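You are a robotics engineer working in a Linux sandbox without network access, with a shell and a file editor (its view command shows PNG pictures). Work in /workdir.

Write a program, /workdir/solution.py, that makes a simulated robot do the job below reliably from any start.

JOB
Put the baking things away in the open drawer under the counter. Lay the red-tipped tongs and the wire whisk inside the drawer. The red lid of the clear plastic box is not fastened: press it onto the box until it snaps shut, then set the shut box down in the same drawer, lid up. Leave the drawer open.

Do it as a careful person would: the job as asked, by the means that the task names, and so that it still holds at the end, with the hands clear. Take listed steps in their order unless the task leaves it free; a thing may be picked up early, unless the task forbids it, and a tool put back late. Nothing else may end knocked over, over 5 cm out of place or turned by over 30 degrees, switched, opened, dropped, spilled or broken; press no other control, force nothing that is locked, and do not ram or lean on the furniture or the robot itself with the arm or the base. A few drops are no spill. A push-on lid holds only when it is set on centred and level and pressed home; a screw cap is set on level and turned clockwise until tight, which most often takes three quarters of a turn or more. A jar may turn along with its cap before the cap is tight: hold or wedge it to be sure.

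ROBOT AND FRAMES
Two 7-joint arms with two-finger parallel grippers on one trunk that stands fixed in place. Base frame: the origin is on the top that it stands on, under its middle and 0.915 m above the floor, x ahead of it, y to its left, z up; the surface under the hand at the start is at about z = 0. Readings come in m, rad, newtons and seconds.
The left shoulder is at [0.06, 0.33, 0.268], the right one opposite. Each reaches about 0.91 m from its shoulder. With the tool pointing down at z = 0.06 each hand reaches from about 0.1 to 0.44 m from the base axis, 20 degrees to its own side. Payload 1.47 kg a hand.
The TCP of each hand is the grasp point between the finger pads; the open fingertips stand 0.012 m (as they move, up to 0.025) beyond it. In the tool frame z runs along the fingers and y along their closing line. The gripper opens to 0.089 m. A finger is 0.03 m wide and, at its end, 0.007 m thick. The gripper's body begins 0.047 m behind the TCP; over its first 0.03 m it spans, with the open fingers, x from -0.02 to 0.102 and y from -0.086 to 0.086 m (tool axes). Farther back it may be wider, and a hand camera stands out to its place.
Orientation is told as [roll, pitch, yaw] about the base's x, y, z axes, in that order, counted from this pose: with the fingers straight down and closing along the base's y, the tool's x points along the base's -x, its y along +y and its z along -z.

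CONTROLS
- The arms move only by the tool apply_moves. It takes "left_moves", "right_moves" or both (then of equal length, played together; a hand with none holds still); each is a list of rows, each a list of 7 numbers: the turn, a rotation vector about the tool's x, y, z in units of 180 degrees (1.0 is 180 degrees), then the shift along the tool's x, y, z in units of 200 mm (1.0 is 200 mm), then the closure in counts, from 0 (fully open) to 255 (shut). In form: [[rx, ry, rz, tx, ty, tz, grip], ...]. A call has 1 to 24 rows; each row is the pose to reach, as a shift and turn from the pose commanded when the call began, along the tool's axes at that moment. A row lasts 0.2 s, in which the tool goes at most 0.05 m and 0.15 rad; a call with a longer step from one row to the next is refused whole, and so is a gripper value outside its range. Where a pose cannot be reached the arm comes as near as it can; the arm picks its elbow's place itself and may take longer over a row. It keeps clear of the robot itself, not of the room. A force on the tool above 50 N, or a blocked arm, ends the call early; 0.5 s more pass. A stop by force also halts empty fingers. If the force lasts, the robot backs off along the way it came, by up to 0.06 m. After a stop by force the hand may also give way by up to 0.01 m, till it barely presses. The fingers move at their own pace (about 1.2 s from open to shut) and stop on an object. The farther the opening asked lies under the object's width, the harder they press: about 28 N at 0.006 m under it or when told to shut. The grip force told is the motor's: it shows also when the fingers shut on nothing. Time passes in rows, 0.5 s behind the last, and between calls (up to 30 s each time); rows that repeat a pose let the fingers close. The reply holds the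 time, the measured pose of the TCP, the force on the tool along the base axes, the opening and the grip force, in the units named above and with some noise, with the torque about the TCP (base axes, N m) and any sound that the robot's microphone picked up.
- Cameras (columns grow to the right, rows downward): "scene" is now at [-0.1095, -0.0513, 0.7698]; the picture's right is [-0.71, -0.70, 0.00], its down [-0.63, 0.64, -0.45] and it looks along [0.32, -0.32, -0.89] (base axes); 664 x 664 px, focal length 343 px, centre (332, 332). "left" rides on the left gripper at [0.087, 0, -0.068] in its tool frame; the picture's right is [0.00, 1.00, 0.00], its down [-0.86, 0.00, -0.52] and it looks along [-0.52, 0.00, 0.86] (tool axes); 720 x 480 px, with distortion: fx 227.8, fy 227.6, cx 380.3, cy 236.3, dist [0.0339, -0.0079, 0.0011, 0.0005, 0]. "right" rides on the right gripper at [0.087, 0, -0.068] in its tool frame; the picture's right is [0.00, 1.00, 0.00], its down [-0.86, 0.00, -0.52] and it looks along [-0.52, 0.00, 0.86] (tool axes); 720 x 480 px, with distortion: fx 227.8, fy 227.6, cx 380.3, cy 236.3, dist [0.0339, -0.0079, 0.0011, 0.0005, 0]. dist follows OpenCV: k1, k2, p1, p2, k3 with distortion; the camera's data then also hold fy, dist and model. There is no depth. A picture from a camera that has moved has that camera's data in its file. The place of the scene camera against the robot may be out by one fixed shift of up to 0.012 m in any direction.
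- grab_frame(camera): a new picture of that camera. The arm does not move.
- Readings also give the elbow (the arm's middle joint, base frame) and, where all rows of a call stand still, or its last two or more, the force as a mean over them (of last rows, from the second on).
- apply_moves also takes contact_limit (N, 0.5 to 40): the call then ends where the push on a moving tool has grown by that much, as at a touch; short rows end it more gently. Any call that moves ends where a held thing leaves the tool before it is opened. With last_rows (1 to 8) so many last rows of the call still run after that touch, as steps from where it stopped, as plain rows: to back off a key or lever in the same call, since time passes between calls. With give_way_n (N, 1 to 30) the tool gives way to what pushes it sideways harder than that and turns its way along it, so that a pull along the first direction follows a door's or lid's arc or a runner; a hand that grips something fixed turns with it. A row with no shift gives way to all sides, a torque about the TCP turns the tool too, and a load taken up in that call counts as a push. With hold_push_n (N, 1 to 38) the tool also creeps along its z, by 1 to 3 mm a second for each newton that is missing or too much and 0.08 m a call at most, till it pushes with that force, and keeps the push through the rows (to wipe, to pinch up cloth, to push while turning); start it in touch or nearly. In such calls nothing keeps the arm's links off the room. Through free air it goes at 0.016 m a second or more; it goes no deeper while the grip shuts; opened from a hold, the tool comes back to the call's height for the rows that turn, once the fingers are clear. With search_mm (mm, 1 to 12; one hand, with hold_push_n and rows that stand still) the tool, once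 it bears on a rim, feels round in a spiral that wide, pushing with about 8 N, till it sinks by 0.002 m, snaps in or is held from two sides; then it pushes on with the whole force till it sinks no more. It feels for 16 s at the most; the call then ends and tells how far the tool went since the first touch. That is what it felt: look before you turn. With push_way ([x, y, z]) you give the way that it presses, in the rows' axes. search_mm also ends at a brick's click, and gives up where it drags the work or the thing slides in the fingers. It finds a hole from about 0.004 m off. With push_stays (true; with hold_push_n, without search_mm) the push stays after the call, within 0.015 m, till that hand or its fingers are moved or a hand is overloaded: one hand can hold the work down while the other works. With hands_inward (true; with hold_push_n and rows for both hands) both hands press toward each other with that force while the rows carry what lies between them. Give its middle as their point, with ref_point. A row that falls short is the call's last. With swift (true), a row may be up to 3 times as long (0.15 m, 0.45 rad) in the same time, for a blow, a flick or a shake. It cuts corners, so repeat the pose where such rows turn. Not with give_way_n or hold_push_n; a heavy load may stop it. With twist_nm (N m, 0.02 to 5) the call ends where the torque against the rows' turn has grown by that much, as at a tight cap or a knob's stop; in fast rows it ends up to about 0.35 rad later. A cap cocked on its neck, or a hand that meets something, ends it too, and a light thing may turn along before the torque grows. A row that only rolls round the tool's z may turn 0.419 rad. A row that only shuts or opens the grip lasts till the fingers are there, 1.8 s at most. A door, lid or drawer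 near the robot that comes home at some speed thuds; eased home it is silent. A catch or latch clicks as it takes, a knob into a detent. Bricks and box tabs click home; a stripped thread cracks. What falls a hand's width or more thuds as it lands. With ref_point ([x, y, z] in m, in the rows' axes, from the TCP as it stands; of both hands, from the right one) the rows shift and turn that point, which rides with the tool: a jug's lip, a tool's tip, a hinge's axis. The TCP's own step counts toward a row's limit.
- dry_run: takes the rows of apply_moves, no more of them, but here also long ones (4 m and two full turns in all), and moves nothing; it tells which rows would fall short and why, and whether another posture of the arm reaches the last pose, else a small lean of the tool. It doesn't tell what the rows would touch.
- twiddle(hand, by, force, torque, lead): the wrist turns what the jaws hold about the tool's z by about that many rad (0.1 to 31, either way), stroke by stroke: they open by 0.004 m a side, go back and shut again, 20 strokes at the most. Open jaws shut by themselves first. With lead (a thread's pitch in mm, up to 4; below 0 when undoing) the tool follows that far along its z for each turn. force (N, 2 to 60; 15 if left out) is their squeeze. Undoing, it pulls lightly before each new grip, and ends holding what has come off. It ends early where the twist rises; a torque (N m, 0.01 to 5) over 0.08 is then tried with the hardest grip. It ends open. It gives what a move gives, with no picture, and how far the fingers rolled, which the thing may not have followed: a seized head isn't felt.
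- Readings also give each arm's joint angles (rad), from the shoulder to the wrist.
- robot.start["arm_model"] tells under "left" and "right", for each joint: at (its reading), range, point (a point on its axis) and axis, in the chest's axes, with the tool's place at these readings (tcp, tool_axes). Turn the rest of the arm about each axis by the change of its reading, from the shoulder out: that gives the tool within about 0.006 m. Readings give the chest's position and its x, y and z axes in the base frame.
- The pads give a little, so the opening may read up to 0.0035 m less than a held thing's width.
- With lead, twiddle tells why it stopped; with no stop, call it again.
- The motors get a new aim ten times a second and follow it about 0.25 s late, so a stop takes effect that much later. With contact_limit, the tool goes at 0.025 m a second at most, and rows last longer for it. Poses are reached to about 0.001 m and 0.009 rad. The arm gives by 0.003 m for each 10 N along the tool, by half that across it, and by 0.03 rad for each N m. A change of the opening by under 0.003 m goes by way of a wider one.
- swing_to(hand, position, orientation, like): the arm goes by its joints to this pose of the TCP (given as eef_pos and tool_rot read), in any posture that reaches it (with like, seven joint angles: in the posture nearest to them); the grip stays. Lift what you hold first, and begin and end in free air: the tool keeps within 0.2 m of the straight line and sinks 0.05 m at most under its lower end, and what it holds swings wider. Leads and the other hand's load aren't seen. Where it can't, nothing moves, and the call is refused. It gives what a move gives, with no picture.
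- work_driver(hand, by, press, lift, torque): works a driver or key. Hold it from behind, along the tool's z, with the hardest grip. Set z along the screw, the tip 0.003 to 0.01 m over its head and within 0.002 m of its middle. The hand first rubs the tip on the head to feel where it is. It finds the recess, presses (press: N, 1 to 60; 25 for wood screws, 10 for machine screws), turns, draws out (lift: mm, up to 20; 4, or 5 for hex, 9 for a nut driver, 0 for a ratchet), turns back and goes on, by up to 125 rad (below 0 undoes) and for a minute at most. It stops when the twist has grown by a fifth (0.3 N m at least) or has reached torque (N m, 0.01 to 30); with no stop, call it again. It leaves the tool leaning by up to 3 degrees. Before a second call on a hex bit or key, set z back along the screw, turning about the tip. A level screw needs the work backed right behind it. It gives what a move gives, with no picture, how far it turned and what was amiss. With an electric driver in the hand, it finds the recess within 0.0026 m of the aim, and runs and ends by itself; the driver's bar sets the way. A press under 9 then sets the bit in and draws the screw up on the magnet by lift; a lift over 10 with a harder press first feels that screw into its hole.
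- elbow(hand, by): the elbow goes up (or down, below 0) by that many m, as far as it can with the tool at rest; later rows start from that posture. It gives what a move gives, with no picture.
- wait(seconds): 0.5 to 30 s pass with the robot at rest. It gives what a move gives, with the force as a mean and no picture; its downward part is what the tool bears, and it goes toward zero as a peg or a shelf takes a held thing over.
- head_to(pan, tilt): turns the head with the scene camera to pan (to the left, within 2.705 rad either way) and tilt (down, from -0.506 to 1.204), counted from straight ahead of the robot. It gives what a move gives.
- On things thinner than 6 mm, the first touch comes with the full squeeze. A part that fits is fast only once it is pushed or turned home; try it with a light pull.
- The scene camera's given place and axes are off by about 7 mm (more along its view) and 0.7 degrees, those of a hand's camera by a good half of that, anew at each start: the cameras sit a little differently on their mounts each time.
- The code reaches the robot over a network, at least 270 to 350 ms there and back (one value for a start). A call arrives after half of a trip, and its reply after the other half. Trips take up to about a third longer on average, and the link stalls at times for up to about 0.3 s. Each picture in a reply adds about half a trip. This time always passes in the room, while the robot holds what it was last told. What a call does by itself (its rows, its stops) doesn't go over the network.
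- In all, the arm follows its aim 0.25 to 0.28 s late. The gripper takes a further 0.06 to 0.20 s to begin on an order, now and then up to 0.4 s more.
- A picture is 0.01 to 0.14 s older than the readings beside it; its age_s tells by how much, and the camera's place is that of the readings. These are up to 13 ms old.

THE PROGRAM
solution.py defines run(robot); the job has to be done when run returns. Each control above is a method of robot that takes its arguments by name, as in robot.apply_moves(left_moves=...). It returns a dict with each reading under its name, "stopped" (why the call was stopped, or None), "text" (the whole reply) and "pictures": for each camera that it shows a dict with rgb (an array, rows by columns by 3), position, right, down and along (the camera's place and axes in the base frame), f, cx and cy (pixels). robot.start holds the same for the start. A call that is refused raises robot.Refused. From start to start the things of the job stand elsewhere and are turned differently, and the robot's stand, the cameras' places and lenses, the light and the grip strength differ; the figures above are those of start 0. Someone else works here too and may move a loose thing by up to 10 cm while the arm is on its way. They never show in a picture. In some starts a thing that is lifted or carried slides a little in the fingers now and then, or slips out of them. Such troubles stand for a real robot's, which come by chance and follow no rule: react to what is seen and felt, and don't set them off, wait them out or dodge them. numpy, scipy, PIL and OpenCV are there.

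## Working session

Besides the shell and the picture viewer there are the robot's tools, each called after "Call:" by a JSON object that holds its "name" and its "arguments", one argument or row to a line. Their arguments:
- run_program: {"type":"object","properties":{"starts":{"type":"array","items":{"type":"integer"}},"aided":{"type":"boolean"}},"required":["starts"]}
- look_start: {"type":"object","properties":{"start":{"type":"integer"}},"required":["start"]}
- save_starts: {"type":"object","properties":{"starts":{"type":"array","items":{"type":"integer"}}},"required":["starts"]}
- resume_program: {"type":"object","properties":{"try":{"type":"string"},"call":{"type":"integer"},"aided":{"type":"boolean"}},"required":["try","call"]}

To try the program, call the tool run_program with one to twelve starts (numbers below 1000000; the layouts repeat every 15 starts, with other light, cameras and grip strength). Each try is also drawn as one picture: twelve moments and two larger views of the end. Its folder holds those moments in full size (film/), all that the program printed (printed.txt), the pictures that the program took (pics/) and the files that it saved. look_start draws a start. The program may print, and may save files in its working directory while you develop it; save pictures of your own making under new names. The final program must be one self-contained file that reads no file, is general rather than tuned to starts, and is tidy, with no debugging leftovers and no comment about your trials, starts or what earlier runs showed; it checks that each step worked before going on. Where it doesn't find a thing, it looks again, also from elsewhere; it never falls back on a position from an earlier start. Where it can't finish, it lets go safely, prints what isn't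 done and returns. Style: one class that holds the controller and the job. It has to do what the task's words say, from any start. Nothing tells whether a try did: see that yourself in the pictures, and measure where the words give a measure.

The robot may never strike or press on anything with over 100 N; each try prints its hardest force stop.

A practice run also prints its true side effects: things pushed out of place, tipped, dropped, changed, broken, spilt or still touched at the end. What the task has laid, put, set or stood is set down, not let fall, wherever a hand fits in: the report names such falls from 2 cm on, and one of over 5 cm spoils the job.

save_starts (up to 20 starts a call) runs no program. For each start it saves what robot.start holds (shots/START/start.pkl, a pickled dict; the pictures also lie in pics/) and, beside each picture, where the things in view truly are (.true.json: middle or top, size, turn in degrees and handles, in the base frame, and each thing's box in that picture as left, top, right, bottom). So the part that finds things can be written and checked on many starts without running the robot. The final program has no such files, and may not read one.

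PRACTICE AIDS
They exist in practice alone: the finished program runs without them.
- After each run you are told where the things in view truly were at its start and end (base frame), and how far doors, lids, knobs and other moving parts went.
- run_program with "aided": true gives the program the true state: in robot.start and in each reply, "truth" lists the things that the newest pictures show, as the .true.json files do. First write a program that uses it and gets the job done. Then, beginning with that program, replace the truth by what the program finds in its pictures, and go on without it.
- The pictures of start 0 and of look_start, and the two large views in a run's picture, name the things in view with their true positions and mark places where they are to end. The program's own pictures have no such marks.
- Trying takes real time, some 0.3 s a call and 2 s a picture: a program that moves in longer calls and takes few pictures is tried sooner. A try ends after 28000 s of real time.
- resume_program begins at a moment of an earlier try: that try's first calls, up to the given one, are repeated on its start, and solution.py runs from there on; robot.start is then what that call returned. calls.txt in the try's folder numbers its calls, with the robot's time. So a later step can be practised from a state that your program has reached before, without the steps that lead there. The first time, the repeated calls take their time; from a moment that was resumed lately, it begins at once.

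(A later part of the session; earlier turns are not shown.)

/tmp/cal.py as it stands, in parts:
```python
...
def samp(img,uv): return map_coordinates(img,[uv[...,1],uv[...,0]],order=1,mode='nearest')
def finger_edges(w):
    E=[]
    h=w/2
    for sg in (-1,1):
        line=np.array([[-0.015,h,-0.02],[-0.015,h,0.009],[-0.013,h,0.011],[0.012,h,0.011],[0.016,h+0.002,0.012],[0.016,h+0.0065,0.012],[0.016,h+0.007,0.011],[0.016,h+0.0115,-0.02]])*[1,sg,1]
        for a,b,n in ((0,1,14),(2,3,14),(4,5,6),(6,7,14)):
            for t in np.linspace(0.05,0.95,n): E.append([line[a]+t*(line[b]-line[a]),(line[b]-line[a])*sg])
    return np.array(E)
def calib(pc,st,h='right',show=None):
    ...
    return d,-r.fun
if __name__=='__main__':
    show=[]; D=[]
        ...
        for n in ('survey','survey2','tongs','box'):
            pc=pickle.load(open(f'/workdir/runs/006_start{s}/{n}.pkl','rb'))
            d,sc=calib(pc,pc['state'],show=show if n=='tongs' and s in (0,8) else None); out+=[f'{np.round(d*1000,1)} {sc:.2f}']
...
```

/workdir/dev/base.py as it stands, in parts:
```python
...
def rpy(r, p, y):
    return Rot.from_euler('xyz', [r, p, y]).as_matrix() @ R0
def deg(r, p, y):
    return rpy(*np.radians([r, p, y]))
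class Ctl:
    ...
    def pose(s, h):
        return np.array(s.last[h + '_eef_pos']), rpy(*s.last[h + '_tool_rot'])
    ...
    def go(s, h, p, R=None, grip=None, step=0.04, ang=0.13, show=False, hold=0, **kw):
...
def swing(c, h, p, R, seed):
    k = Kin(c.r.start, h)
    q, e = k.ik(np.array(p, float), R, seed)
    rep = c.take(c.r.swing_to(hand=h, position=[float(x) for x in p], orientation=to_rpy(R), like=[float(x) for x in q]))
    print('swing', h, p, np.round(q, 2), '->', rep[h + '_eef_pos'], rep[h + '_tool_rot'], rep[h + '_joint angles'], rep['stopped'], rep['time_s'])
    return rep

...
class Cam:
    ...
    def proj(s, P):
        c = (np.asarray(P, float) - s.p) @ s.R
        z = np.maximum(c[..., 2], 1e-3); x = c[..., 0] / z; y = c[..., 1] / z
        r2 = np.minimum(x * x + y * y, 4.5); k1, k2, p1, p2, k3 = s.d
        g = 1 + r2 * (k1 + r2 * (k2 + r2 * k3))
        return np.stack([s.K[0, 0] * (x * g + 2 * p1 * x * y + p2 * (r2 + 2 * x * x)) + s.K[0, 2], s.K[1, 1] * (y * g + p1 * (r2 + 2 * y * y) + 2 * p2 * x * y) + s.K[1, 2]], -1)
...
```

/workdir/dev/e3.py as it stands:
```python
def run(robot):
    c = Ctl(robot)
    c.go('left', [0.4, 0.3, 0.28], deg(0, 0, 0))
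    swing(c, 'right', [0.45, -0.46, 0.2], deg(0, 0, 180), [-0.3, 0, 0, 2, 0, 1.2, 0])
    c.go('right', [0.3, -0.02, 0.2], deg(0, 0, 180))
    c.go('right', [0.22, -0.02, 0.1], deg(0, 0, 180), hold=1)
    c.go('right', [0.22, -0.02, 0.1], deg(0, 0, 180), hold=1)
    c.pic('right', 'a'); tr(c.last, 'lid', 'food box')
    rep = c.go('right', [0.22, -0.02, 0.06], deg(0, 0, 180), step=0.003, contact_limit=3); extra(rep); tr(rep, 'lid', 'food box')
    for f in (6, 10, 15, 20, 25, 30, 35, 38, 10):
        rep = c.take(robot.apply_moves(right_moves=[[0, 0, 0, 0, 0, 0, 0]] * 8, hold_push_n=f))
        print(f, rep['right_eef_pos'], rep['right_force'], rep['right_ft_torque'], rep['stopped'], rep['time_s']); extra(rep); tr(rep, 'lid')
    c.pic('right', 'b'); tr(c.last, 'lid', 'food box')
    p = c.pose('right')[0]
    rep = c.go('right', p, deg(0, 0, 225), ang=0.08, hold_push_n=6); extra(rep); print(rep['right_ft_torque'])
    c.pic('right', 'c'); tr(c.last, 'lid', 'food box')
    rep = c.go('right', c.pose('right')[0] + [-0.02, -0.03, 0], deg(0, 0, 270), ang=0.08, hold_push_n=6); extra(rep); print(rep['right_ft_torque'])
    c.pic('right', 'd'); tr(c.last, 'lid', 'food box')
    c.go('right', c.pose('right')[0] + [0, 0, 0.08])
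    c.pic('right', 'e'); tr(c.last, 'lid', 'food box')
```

View /tmp/m.png

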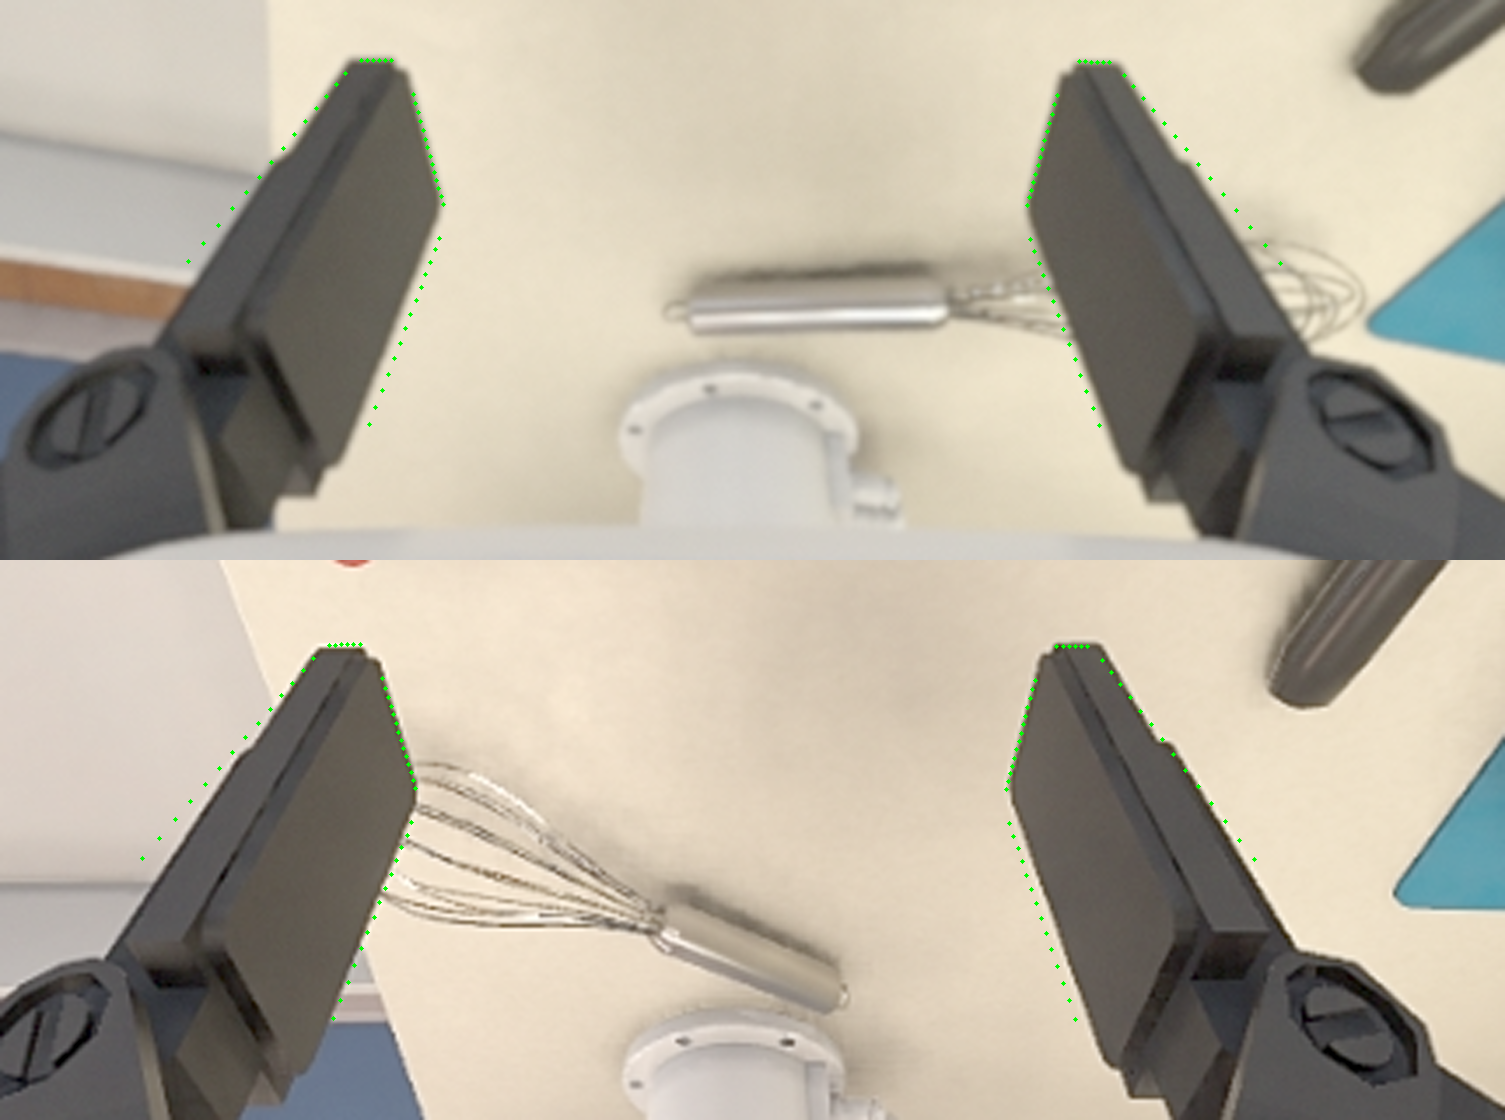

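```bash
cd /workdir; cat > /tmp/cal2.py <<'EOF'
exec(open('/tmp/cal.py').read().split("if __name__")[0])
from scipy.optimize import least_squares
S=(0,1,4,5,6,8,10,14); N=('survey2','tongs','box','whisk')
def edges(w,g):
    xf,zp,xn,y1,y2,xf2,zp2=g; h=w/2; E=[]
    for sg in (-1,1):
        line=np.array([[xf2,h,-0.02],[xf,h,0.008],[-0.012,h,zp2],[0.012,h,zp],[xn,h+0.0025,0.012],[xn,h+0.006,0.012],[xn,h+y1,0.010],[xn,h+y2,-0.02]])*[1,sg,1]
        for a,b,n in ((0,1,14),(2,3,14),(4,5,6),(6,7,14)):
            for t in np.linspace(0.0,1,n): E.append([line[a]+t*(line[b]-line[a]),(line[b]-line[a])*sg])
    return np.array(E)
data=[]
for i,s in enumerate(S):
    for n in N:
        pc=pickle.load(open(f'/workdir/runs/006_start{s}/{n}.pkl','rb')); st=pc['state']
        g=cv2.GaussianBlur(pc['rgb'].astype(np.float32).max(2),(0,0),0.7)
        data.append((i,Cam(pc),rpy(*st['right_tool_rot']),np.array(st['right_eef_pos']),g,st['right_grip_width'],pc))
x=np.r_[-0.016,0.011,0.016,0.007,0.0095,-0.016,0.011,np.concatenate([np.r_[calib(d[6],d[6]['state'])[0],0,0,0] for d in data[1::4]])]
def full(g): return [g[0],g[1],0.016,g[3],g[4],g[0],g[1]]
def pts(x,d):
    i,c,R,p,g,w,_=d; e=x[7+6*i:13+6*i]; E=edges(w,full(x[:7])); P=E[:,0]@R.T+p-R@e[:3]; Q=Rot.from_rotvec(R@e[3:]).as_matrix()
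    P=(P-c.p)@Q+c.p; uv=c.proj(P); t=c.proj(P+0.01*E[:,1]@R.T)-uv; t/=np.linalg.norm(t,axis=1)[:,None]
    return uv,np.c_[t[:,1],-t[:,0]]
for it in range(3):
    obs=[]
    for d in data:
        uv,n=pts(x,d); k=np.arange(-5,5.01,0.1); L=uv[:,None]+k[:,None]*n[:,None]
        gr=samp(d[4],L+0.8*n[:,None])-samp(d[4],L-0.8*n[:,None]); j=gr.argmax(1)
        obs.append((uv+k[j][:,None]*n,n,gr.max(1)>20))
    def res(x):
        r=[((pts(x,d)[0]-o[0])*o[1]).sum(1)[o[2]] for d,o in zip(data,obs)]
        e=x[7:].reshape(-1,6)
        return np.concatenate(r+[e[:,3:].ravel()/0.003, [x[2]-0.016,x[5],x[6]]])
    r=least_squares(res,x,loss='soft_l1',f_scale=0.5,x_scale=0.001); x=r.x
    print(x[:5],np.std(r.fun),np.median(np.abs(r.fun)))
print(x[7:].reshape(-1,6)*1000); print(x[7:].reshape(-1,6).mean(0))
pickle.dump(x,open('/tmp/x.pkl','wb'))
EOF
time python3 /tmp/cal2.py
```

```text
[-0.0074  0.0055  0.016   0.0116  0.013 ] 1.189388476647469 0.5308868636158023
[-0.0062  0.0055  0.016   0.0123  0.014 ] 1.5044429455721764 0.7341156498676678
[-0.0063  0.0057  0.016   0.0123  0.0139] 1.5773051738096155 0.7545050091235599
[[ 8.5487  0.6759 -8.5196  4.324   1.3576 -1.6051]
 [10.6424 -2.4811 -5.7298 11.657   4.2727  0.0486]
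 [13.9474 -3.6427 -5.0182  2.4928  9.3148  1.1945]
 [ 8.3838 -1.6475 -5.0471 -1.774   3.755   0.5778]
 [ 4.7493  1.5684 -7.933  -2.5749 -0.3399 -0.1414]
 [ 9.8292  2.6088 -6.2068 -8.4463  5.666   0.8295]
 [ 8.6806  1.3673 -7.8673  0.8924  0.8318 -1.7869]
 [ 5.1162 -3.714  -0.6084 -2.2804 -1.2695  5.502 ]]
[ 0.0087 -0.0007 -0.0059  0.0005  0.0029  0.0006]
real	0m29.099s
user	0m29.862s
sys	0m0.315s
```

```bash
cd /workdir; python3 - <<'EOF'
s=open('/tmp/cal.py').read()
import re
a=s.index("        line=np.array"); b=s.index("*[1,sg,1]")
s=s[:a]+"        line=(np.array([[-0.013,h,-0.018],[-0.013,h,0.012],[-0.011,h,0.0138],[0.011,h,0.0144],[0.0135,h+0.003,0.0154],[0.0135,h+0.007,0.0154],[0.0135,h+0.008,0.0135],[0.0135,h+0.008,0.002]])-OFF)"+s[b:]
s=s.replace("def finger_edges","OFF=np.array([0,0,0.0])\ndef finger_edges").replace("(6,7,14)","(6,7,8)")
s+='''
    D=[]
    for s in range(15):
        st=pickle.load(open(f'/workdir/shots/{s}/start.pkl','rb'))
        for h in ('left','right'):
            d,sc=calib(st['pictures'][h],st,h); D.append(d); print(s,h,np.round(d*1000,1),round(sc,2),end=' | ')
    print(); print(np.mean(D,0),np.median(D,0),np.std(D,0))
'''
open('/tmp/cal.py','w').write(s)
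EOF
python3 /tmp/cal.py; python3 -c "
from PIL import Image
im=Image.open('/tmp/m.png'); im.resize((im.size[0]*2//3,im.size[1]*2//3)).save('/tmp/m.png')"
```

```text
0 [ 0.1  0.4 -0.7] 0.21 [ 1.1  0.5 -0.1] 0.28 [0.4 0.3 0.1] 0.32 [ 1.2  0.4 -0.3] 0.28
1 [ 2.8 -3.1  3.4] 0.21 [ 3.4 -3.8  2.5] 0.27 [ 2.2 -3.4  2.8] 0.33 [ 2.8 -3.4  3.5] 0.26
4 [ 6.3 -4.6  4.2] 0.19 [ 5.8 -3.8  4. ] 0.27 [ 7.1 -4.5  3.8] 0.30 [ 6.2 -3.7  4.1] 0.31
5 [ 1.  -1.3  3.2] 0.21 [ 0.8 -1.7  3.2] 0.27 [ 0.5 -1.8  3.4] 0.31 [ 0.3 -1.5  3.5] 0.30
6 [-3.4  2.4  1. ] 0.24 [-3.4  1.5  0.4] 0.28 [-3.5  2.5  0.6] 0.30 [-3.8  1.8  0.6] 0.31
8 [2.8 4.1 2.2] 0.24 [2.1 2.8 2.8] 0.31 [1.6 4.1 2.4] 0.32 [2.1 3.2 2.5] 0.33
10 [ 0.3  0.7 -0.5] 0.16 [0.7 1.8 0.4] 0.24 [0.8 1.1 0.3] 0.29 [0.1 1.8 0.3] 0.27
14 [-3.6 -2.9  7.1] 0.22 [-2.8 -4.   7.7] 0.25 [-3.9 -3.1  7.3] 0.29 [-2.7 -3.9  7.6] 0.30
[ 0.0008 -0.0007  0.0027] [0.0029 0.0027 0.0024]
0 left [-5.9  2.7 11.1] 0.2 | 0 right [ 0.   0.5 -0.4] 0.2 | 1 left [-2.4 -0.3  2.8] 0.21 | 1 right [ 2.7 -2.9  2.9] 0.21 | 2 left [-2.   1.   6.9] 0.22 | 2 right [3.5 4.6 4.5] 0.21 | 3 left [ 6.2 -2.2  3.5] 0.22 | 3 right [-2.9 -2.4  5.7] 0.21 | 4 left [-1.3  0.2  8.4] 0.18 | 4 right [ 6.8 -4.8  4. ] 0.14 | 5 left [-0.4 -1.3  1.3] 0.2 | 5 right [ 1.5 -1.4  3.2] 0.19 | 6 left [-7.2 -1.7  6.5] 0.21 | 6 right [-3.2  2.5  0.4] 0.24 | 7 left [0.7 2.6 0.5] 0.17 | 7 right [-3.2  4.8 -6.2] 0.17 | 8 left [ 4.5 -0.9  1.6] 0.18 | 8 right [1.9 4.1 2.5] 0.2 | 9 left [-0.7 -1.2  4.5] 0.15 | 9 right [-2.1  0.  10.4] 0.19 | 10 left [-4.6  5.3 10.1] 0.15 | 10 right [0.4 0.7 0.2] 0.17 | 11 left [-1.7  1.8  8.3] 0.16 | 11 right [-7.  -5.2  5.1] 0.24 | 12 left [ 5.3 -0.8 -4. ] 0.2 | 12 right [3.4 1.4 0.8] 0.25 | 13 left [-2.4  6.   4.4] 0.2 | 13 right [-3.1  0.6  4.5] 0.2 | 14 left [-2.9 -2.3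  5.2] 0.23 | 14 right [-3.7 -3.3  7.5] 0.19 | 
[-0.0007  0.0003  0.0039] [-0.0015  0.0001  0.0042] [0.0036 0.0029 0.0039]
```

View /tmp/m.png

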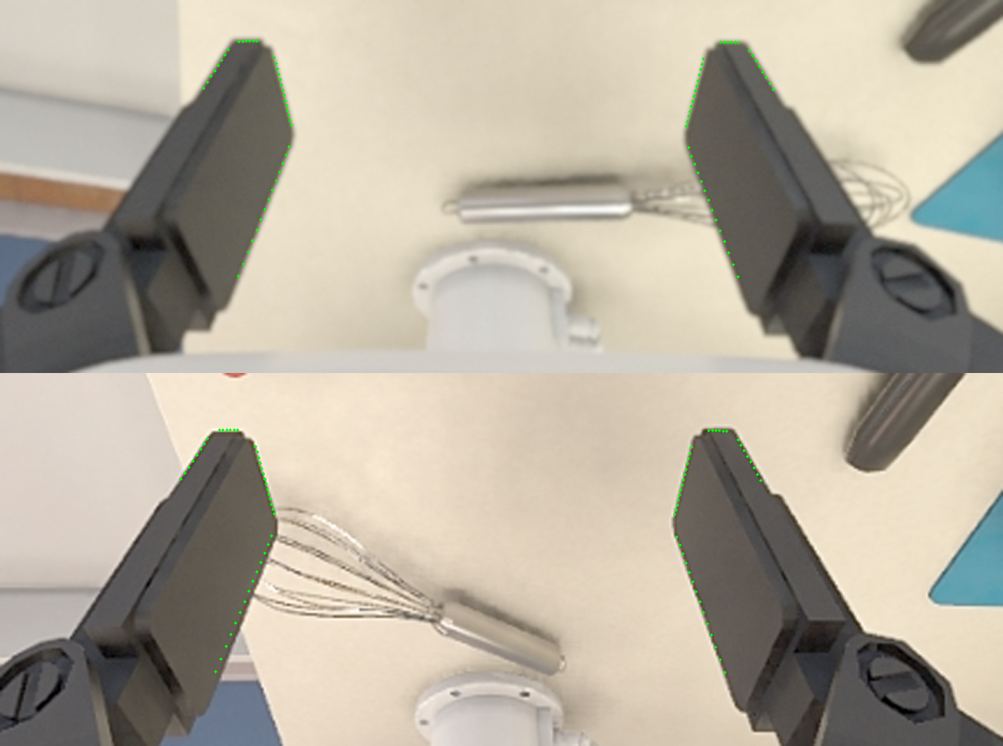

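```bash
cd /workdir; cat > dev/e6.py <<'EOF'
def run(robot):
    c = Ctl(robot)
    c.go('left', [0.4, 0.3, 0.28], deg(0, 0, 0))
    B = np.array([0.06, -0.33, 0]); phi = np.radians(-60)
    er = np.array([np.cos(phi), np.sin(phi), 0]); et = np.array([-er[1], er[0], 0])
    swing(c, 'right', B + 0.32 * er + [0, 0, 0.15], deg(0, 0, 120), [phi, 0, 0, 2.2, 0, 1.0, 0])
    c.go('right', c.pose('right')[0], grip=110, hold=2)
    why = {}
    def test(r, lean_dir, beta, gamma, camside):
        # object axis along lean_dir (angle from radial); wrist leans along it by beta, and outward across it by gamma
        a = phi + np.radians(lean_dir)
        yaw = np.degrees(a) + (0 if camside > 0 else 180)
        u = np.array([np.cos(a), np.sin(a), 0]); v = np.array([-u[1], u[0], 0])
        sg = 1 if v @ er > 0 else -1
        R = Rot.from_rotvec(-u * np.radians(gamma) * sg).as_matrix() @ Rot.from_rotvec(v * np.radians(beta)).as_matrix() @ deg(0, 0, yaw)
        g = B + r * er + [0, 0, 0.025]
        mid = deg(0, 0, np.degrees(phi) + (180 + ((yaw - np.degrees(phi)) % 360)) / 2)
        rows = c.rows('right', B + 0.32 * er + [0, 0, 0.15], mid, 110, n=1) + c.rows('right', B + 0.32 * er + [0, 0, 0.15], R, 110, n=1) + c.rows('right', g - 0.08 * R[:, 2], R, 110, n=1) + c.rows('right', g, R, 110, n=1)
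        try: t = robot.dry_run(right_moves=[[float(x) for x in w] for w in rows])['text']
        except robot.Refused as e: t = 'REF ' + str(e)
        if t.startswith('every'): return '.'
        key = ''.join(ch for ch in t if not ch.isdigit())
        why.setdefault(key, (chr(97 + len(why)), t))
        return why[key][0]
    for lean, beta, gamma, cs in [(20, 0, 0, 1), (20, 0, 0, -1), (90, 0, 0, 1), (20, 15, 0, 1), (20, 15, 0, -1), (20, 30, 0, 1), (0, 30, 0, 1), (-20, 30, 0, 1), (50, 30, 0, 1), (50, 42, 0, 1), (-50, 30, 0, 1), (90, 30, 0, 1), (90, 42, 0, 1), (-90, 42, 0, 1), (90, 0, 15, 1), (90, 0, 25, 1), (90, 30, 15, 1), (-90, 30, 15, 1), (90, 42, 15, 1), (-90, 42, 15, 1)]:
        print(lean, beta, gamma, cs, ''.join(test(r, lean, beta, gamma, cs) for r in (0.24, 0.22, 0.2, 0.18, 0.16, 0.145, 0.13, 0.115, 0.1)))
    for k, t in why.values(): print(k, t[:420])
EOF
cat dev/base.py dev/e6.py > solution.py
```

```text
(no output)
```

Call:
{"name": "run_program", "arguments": {
  "starts": [2]
}}

```text
start 2: the program ran to its end; ended at 73 s after 183 calls; force stops 0; side effects: none; picture: runs/007_start2/film.png
truly, at the start (base frame, m): tongs middle [-0.033, -0.556, 0.015], turned -14.0 degrees; narrow cupboard drawer inside top [0.462, -0.46, -0.156], turned 90.0 degrees; whisk middle [0.095, -0.663, 0.027], turned 180.0 degrees; food box middle [0.22, -0.02, 0.03], turned 90.0 degrees; lid middle [0.22, -0.02, 0.061], turned 90.0 degrees
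truly, at the end (base frame, m): tongs middle [-0.033, -0.556, 0.015], turned -14.0 degrees; narrow cupboard drawer inside top [0.462, -0.46, -0.156], turned 90.0 degrees; whisk middle [0.095, -0.663, 0.027], turned 180.0 degrees; food box middle [0.22, -0.02, 0.03], turned 90.0 degrees; black slotted spoon middle [-0.1, -0.805, 0.015], turned -90.0 degrees; lid middle [0.22, -0.02, 0.061], turned 90.0 degrees; narrow cupboard drawer middle [0.527, -0.46, -0.137], slid to 0.475 (shut 0.0, open 0.475)
truly, parts that move: narrow cupboard drawer slides from 0 (shut) to 475 (open) mm: 475 at the start, 475 to 475 on the way, 475 at the end
4: joint 4, 7 at its end (1 is at the shoulder); short by 0.01 m and 0.0 rad; another posture of the arm reaches the last pose)
b right hand would fall short: row 4 (row 4: the arm would meet the robot's body; short by 0.074 m and 0.0 rad; another posture of the arm reaches the last pose)
c right hand would fall short: row 3, 4 (row 3: the arm would meet the robot's body; short by 0.011 m and 0.0 rad; no clear posture reaches the last pose from here; it does with the tool turned by [0.175, 0.209, 0.0] rad about the base axes)
d right hand would fall short: row 3, 4 (row 3: the arm would meet the robot's body; short by 0.071 m and 0.0 rad; no clear posture reaches the last pose from here)
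e right hand would fall short: row 3, 4 (row 3: joint 2, 4 at its end (1 is at the shoulder); short by 0.006 m and 0.0 rad; another posture of the arm reaches the last pose)
f right hand would fall short: row 3, 4 (row 3: joint 2, 4 at its end (1 is at the shoulder); short by 0.019 m and 0.0 rad; no clear posture reaches the last pose from here; it does with the tool turned by [0.209, -0.175, 0.0] rad about the base axes)
g right hand would fall short: row 3, 4 (row 3: joint 2, 4 at its end (1 is at the shoulder); short by 0.032 m and 0.0 rad; no clear posture reaches the last pose from here; it does with the tool turned by [0.332, 0.401, 0.0] rad about the base axes)
h right hand would fall short: row 4 (row 4: the arm would meet the robot's body; short by 0.078 m and 0.0 rad; no clear posture reaches the last pose from here; it does with the tool turned by [0.07, 0.262, 0.0] rad about the base axes)
i right hand would fall short: row 4 (row 4: the arm would meet the robot's body; short by 0.009 m and 0.0 rad; no clear posture reaches the last pose from here; it does with the tool turned by [-0.017, 0.262, 0.052] rad about the base axes)
j right hand would fall short: row 4 (row 4: the arm would meet the robot's body; short by 0.024 m and 0.0 rad; no clear posture reaches the last pose from here; it does with the tool turned by [0.192, -0.157, -0.07] rad about the base axes)
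k right hand would fall short: row 4 (row 4: the arm would meet the robot's body; short by 0.051 m and 0.0 rad; no clear posture reaches the last pose from here)
l right hand would fall short: row 4 (row 4: the arm would meet the robot's body; short by 0.028 m and 0.0 rad; no clear posture reaches the last pose from here; it does with the tool turned by [0.052, 0.244, -0.087] rad about the base axes)
```

```bash
cd /workdir; sed -n 4,23p runs/007_start2/printed.txt; sed -n '24,$p' runs/007_start2/printed.txt | wc -l
```

```text
20 0 0 1 ..abccccd
20 0 0 -1 ....aaefg
90 0 0 1 ...bahcdd
20 15 0 1 .....ihcc
20 15 0 -1 ........j
20 30 0 1 .......hh
0 30 0 1 .......hh
-20 30 0 1 .......ih
50 30 0 1 ........k
50 42 0 1 ........k
-50 30 0 1 ........k
90 30 0 1 .....lldd
90 42 0 1 .....llld
-90 42 0 1 ......hhk
90 0 15 1 .......hd
90 0 25 1 .......hk
90 30 15 1 ......llk
-90 30 15 1 .......hk
90 42 15 1 ......llk
-90 42 15 1 .......jk
12
```

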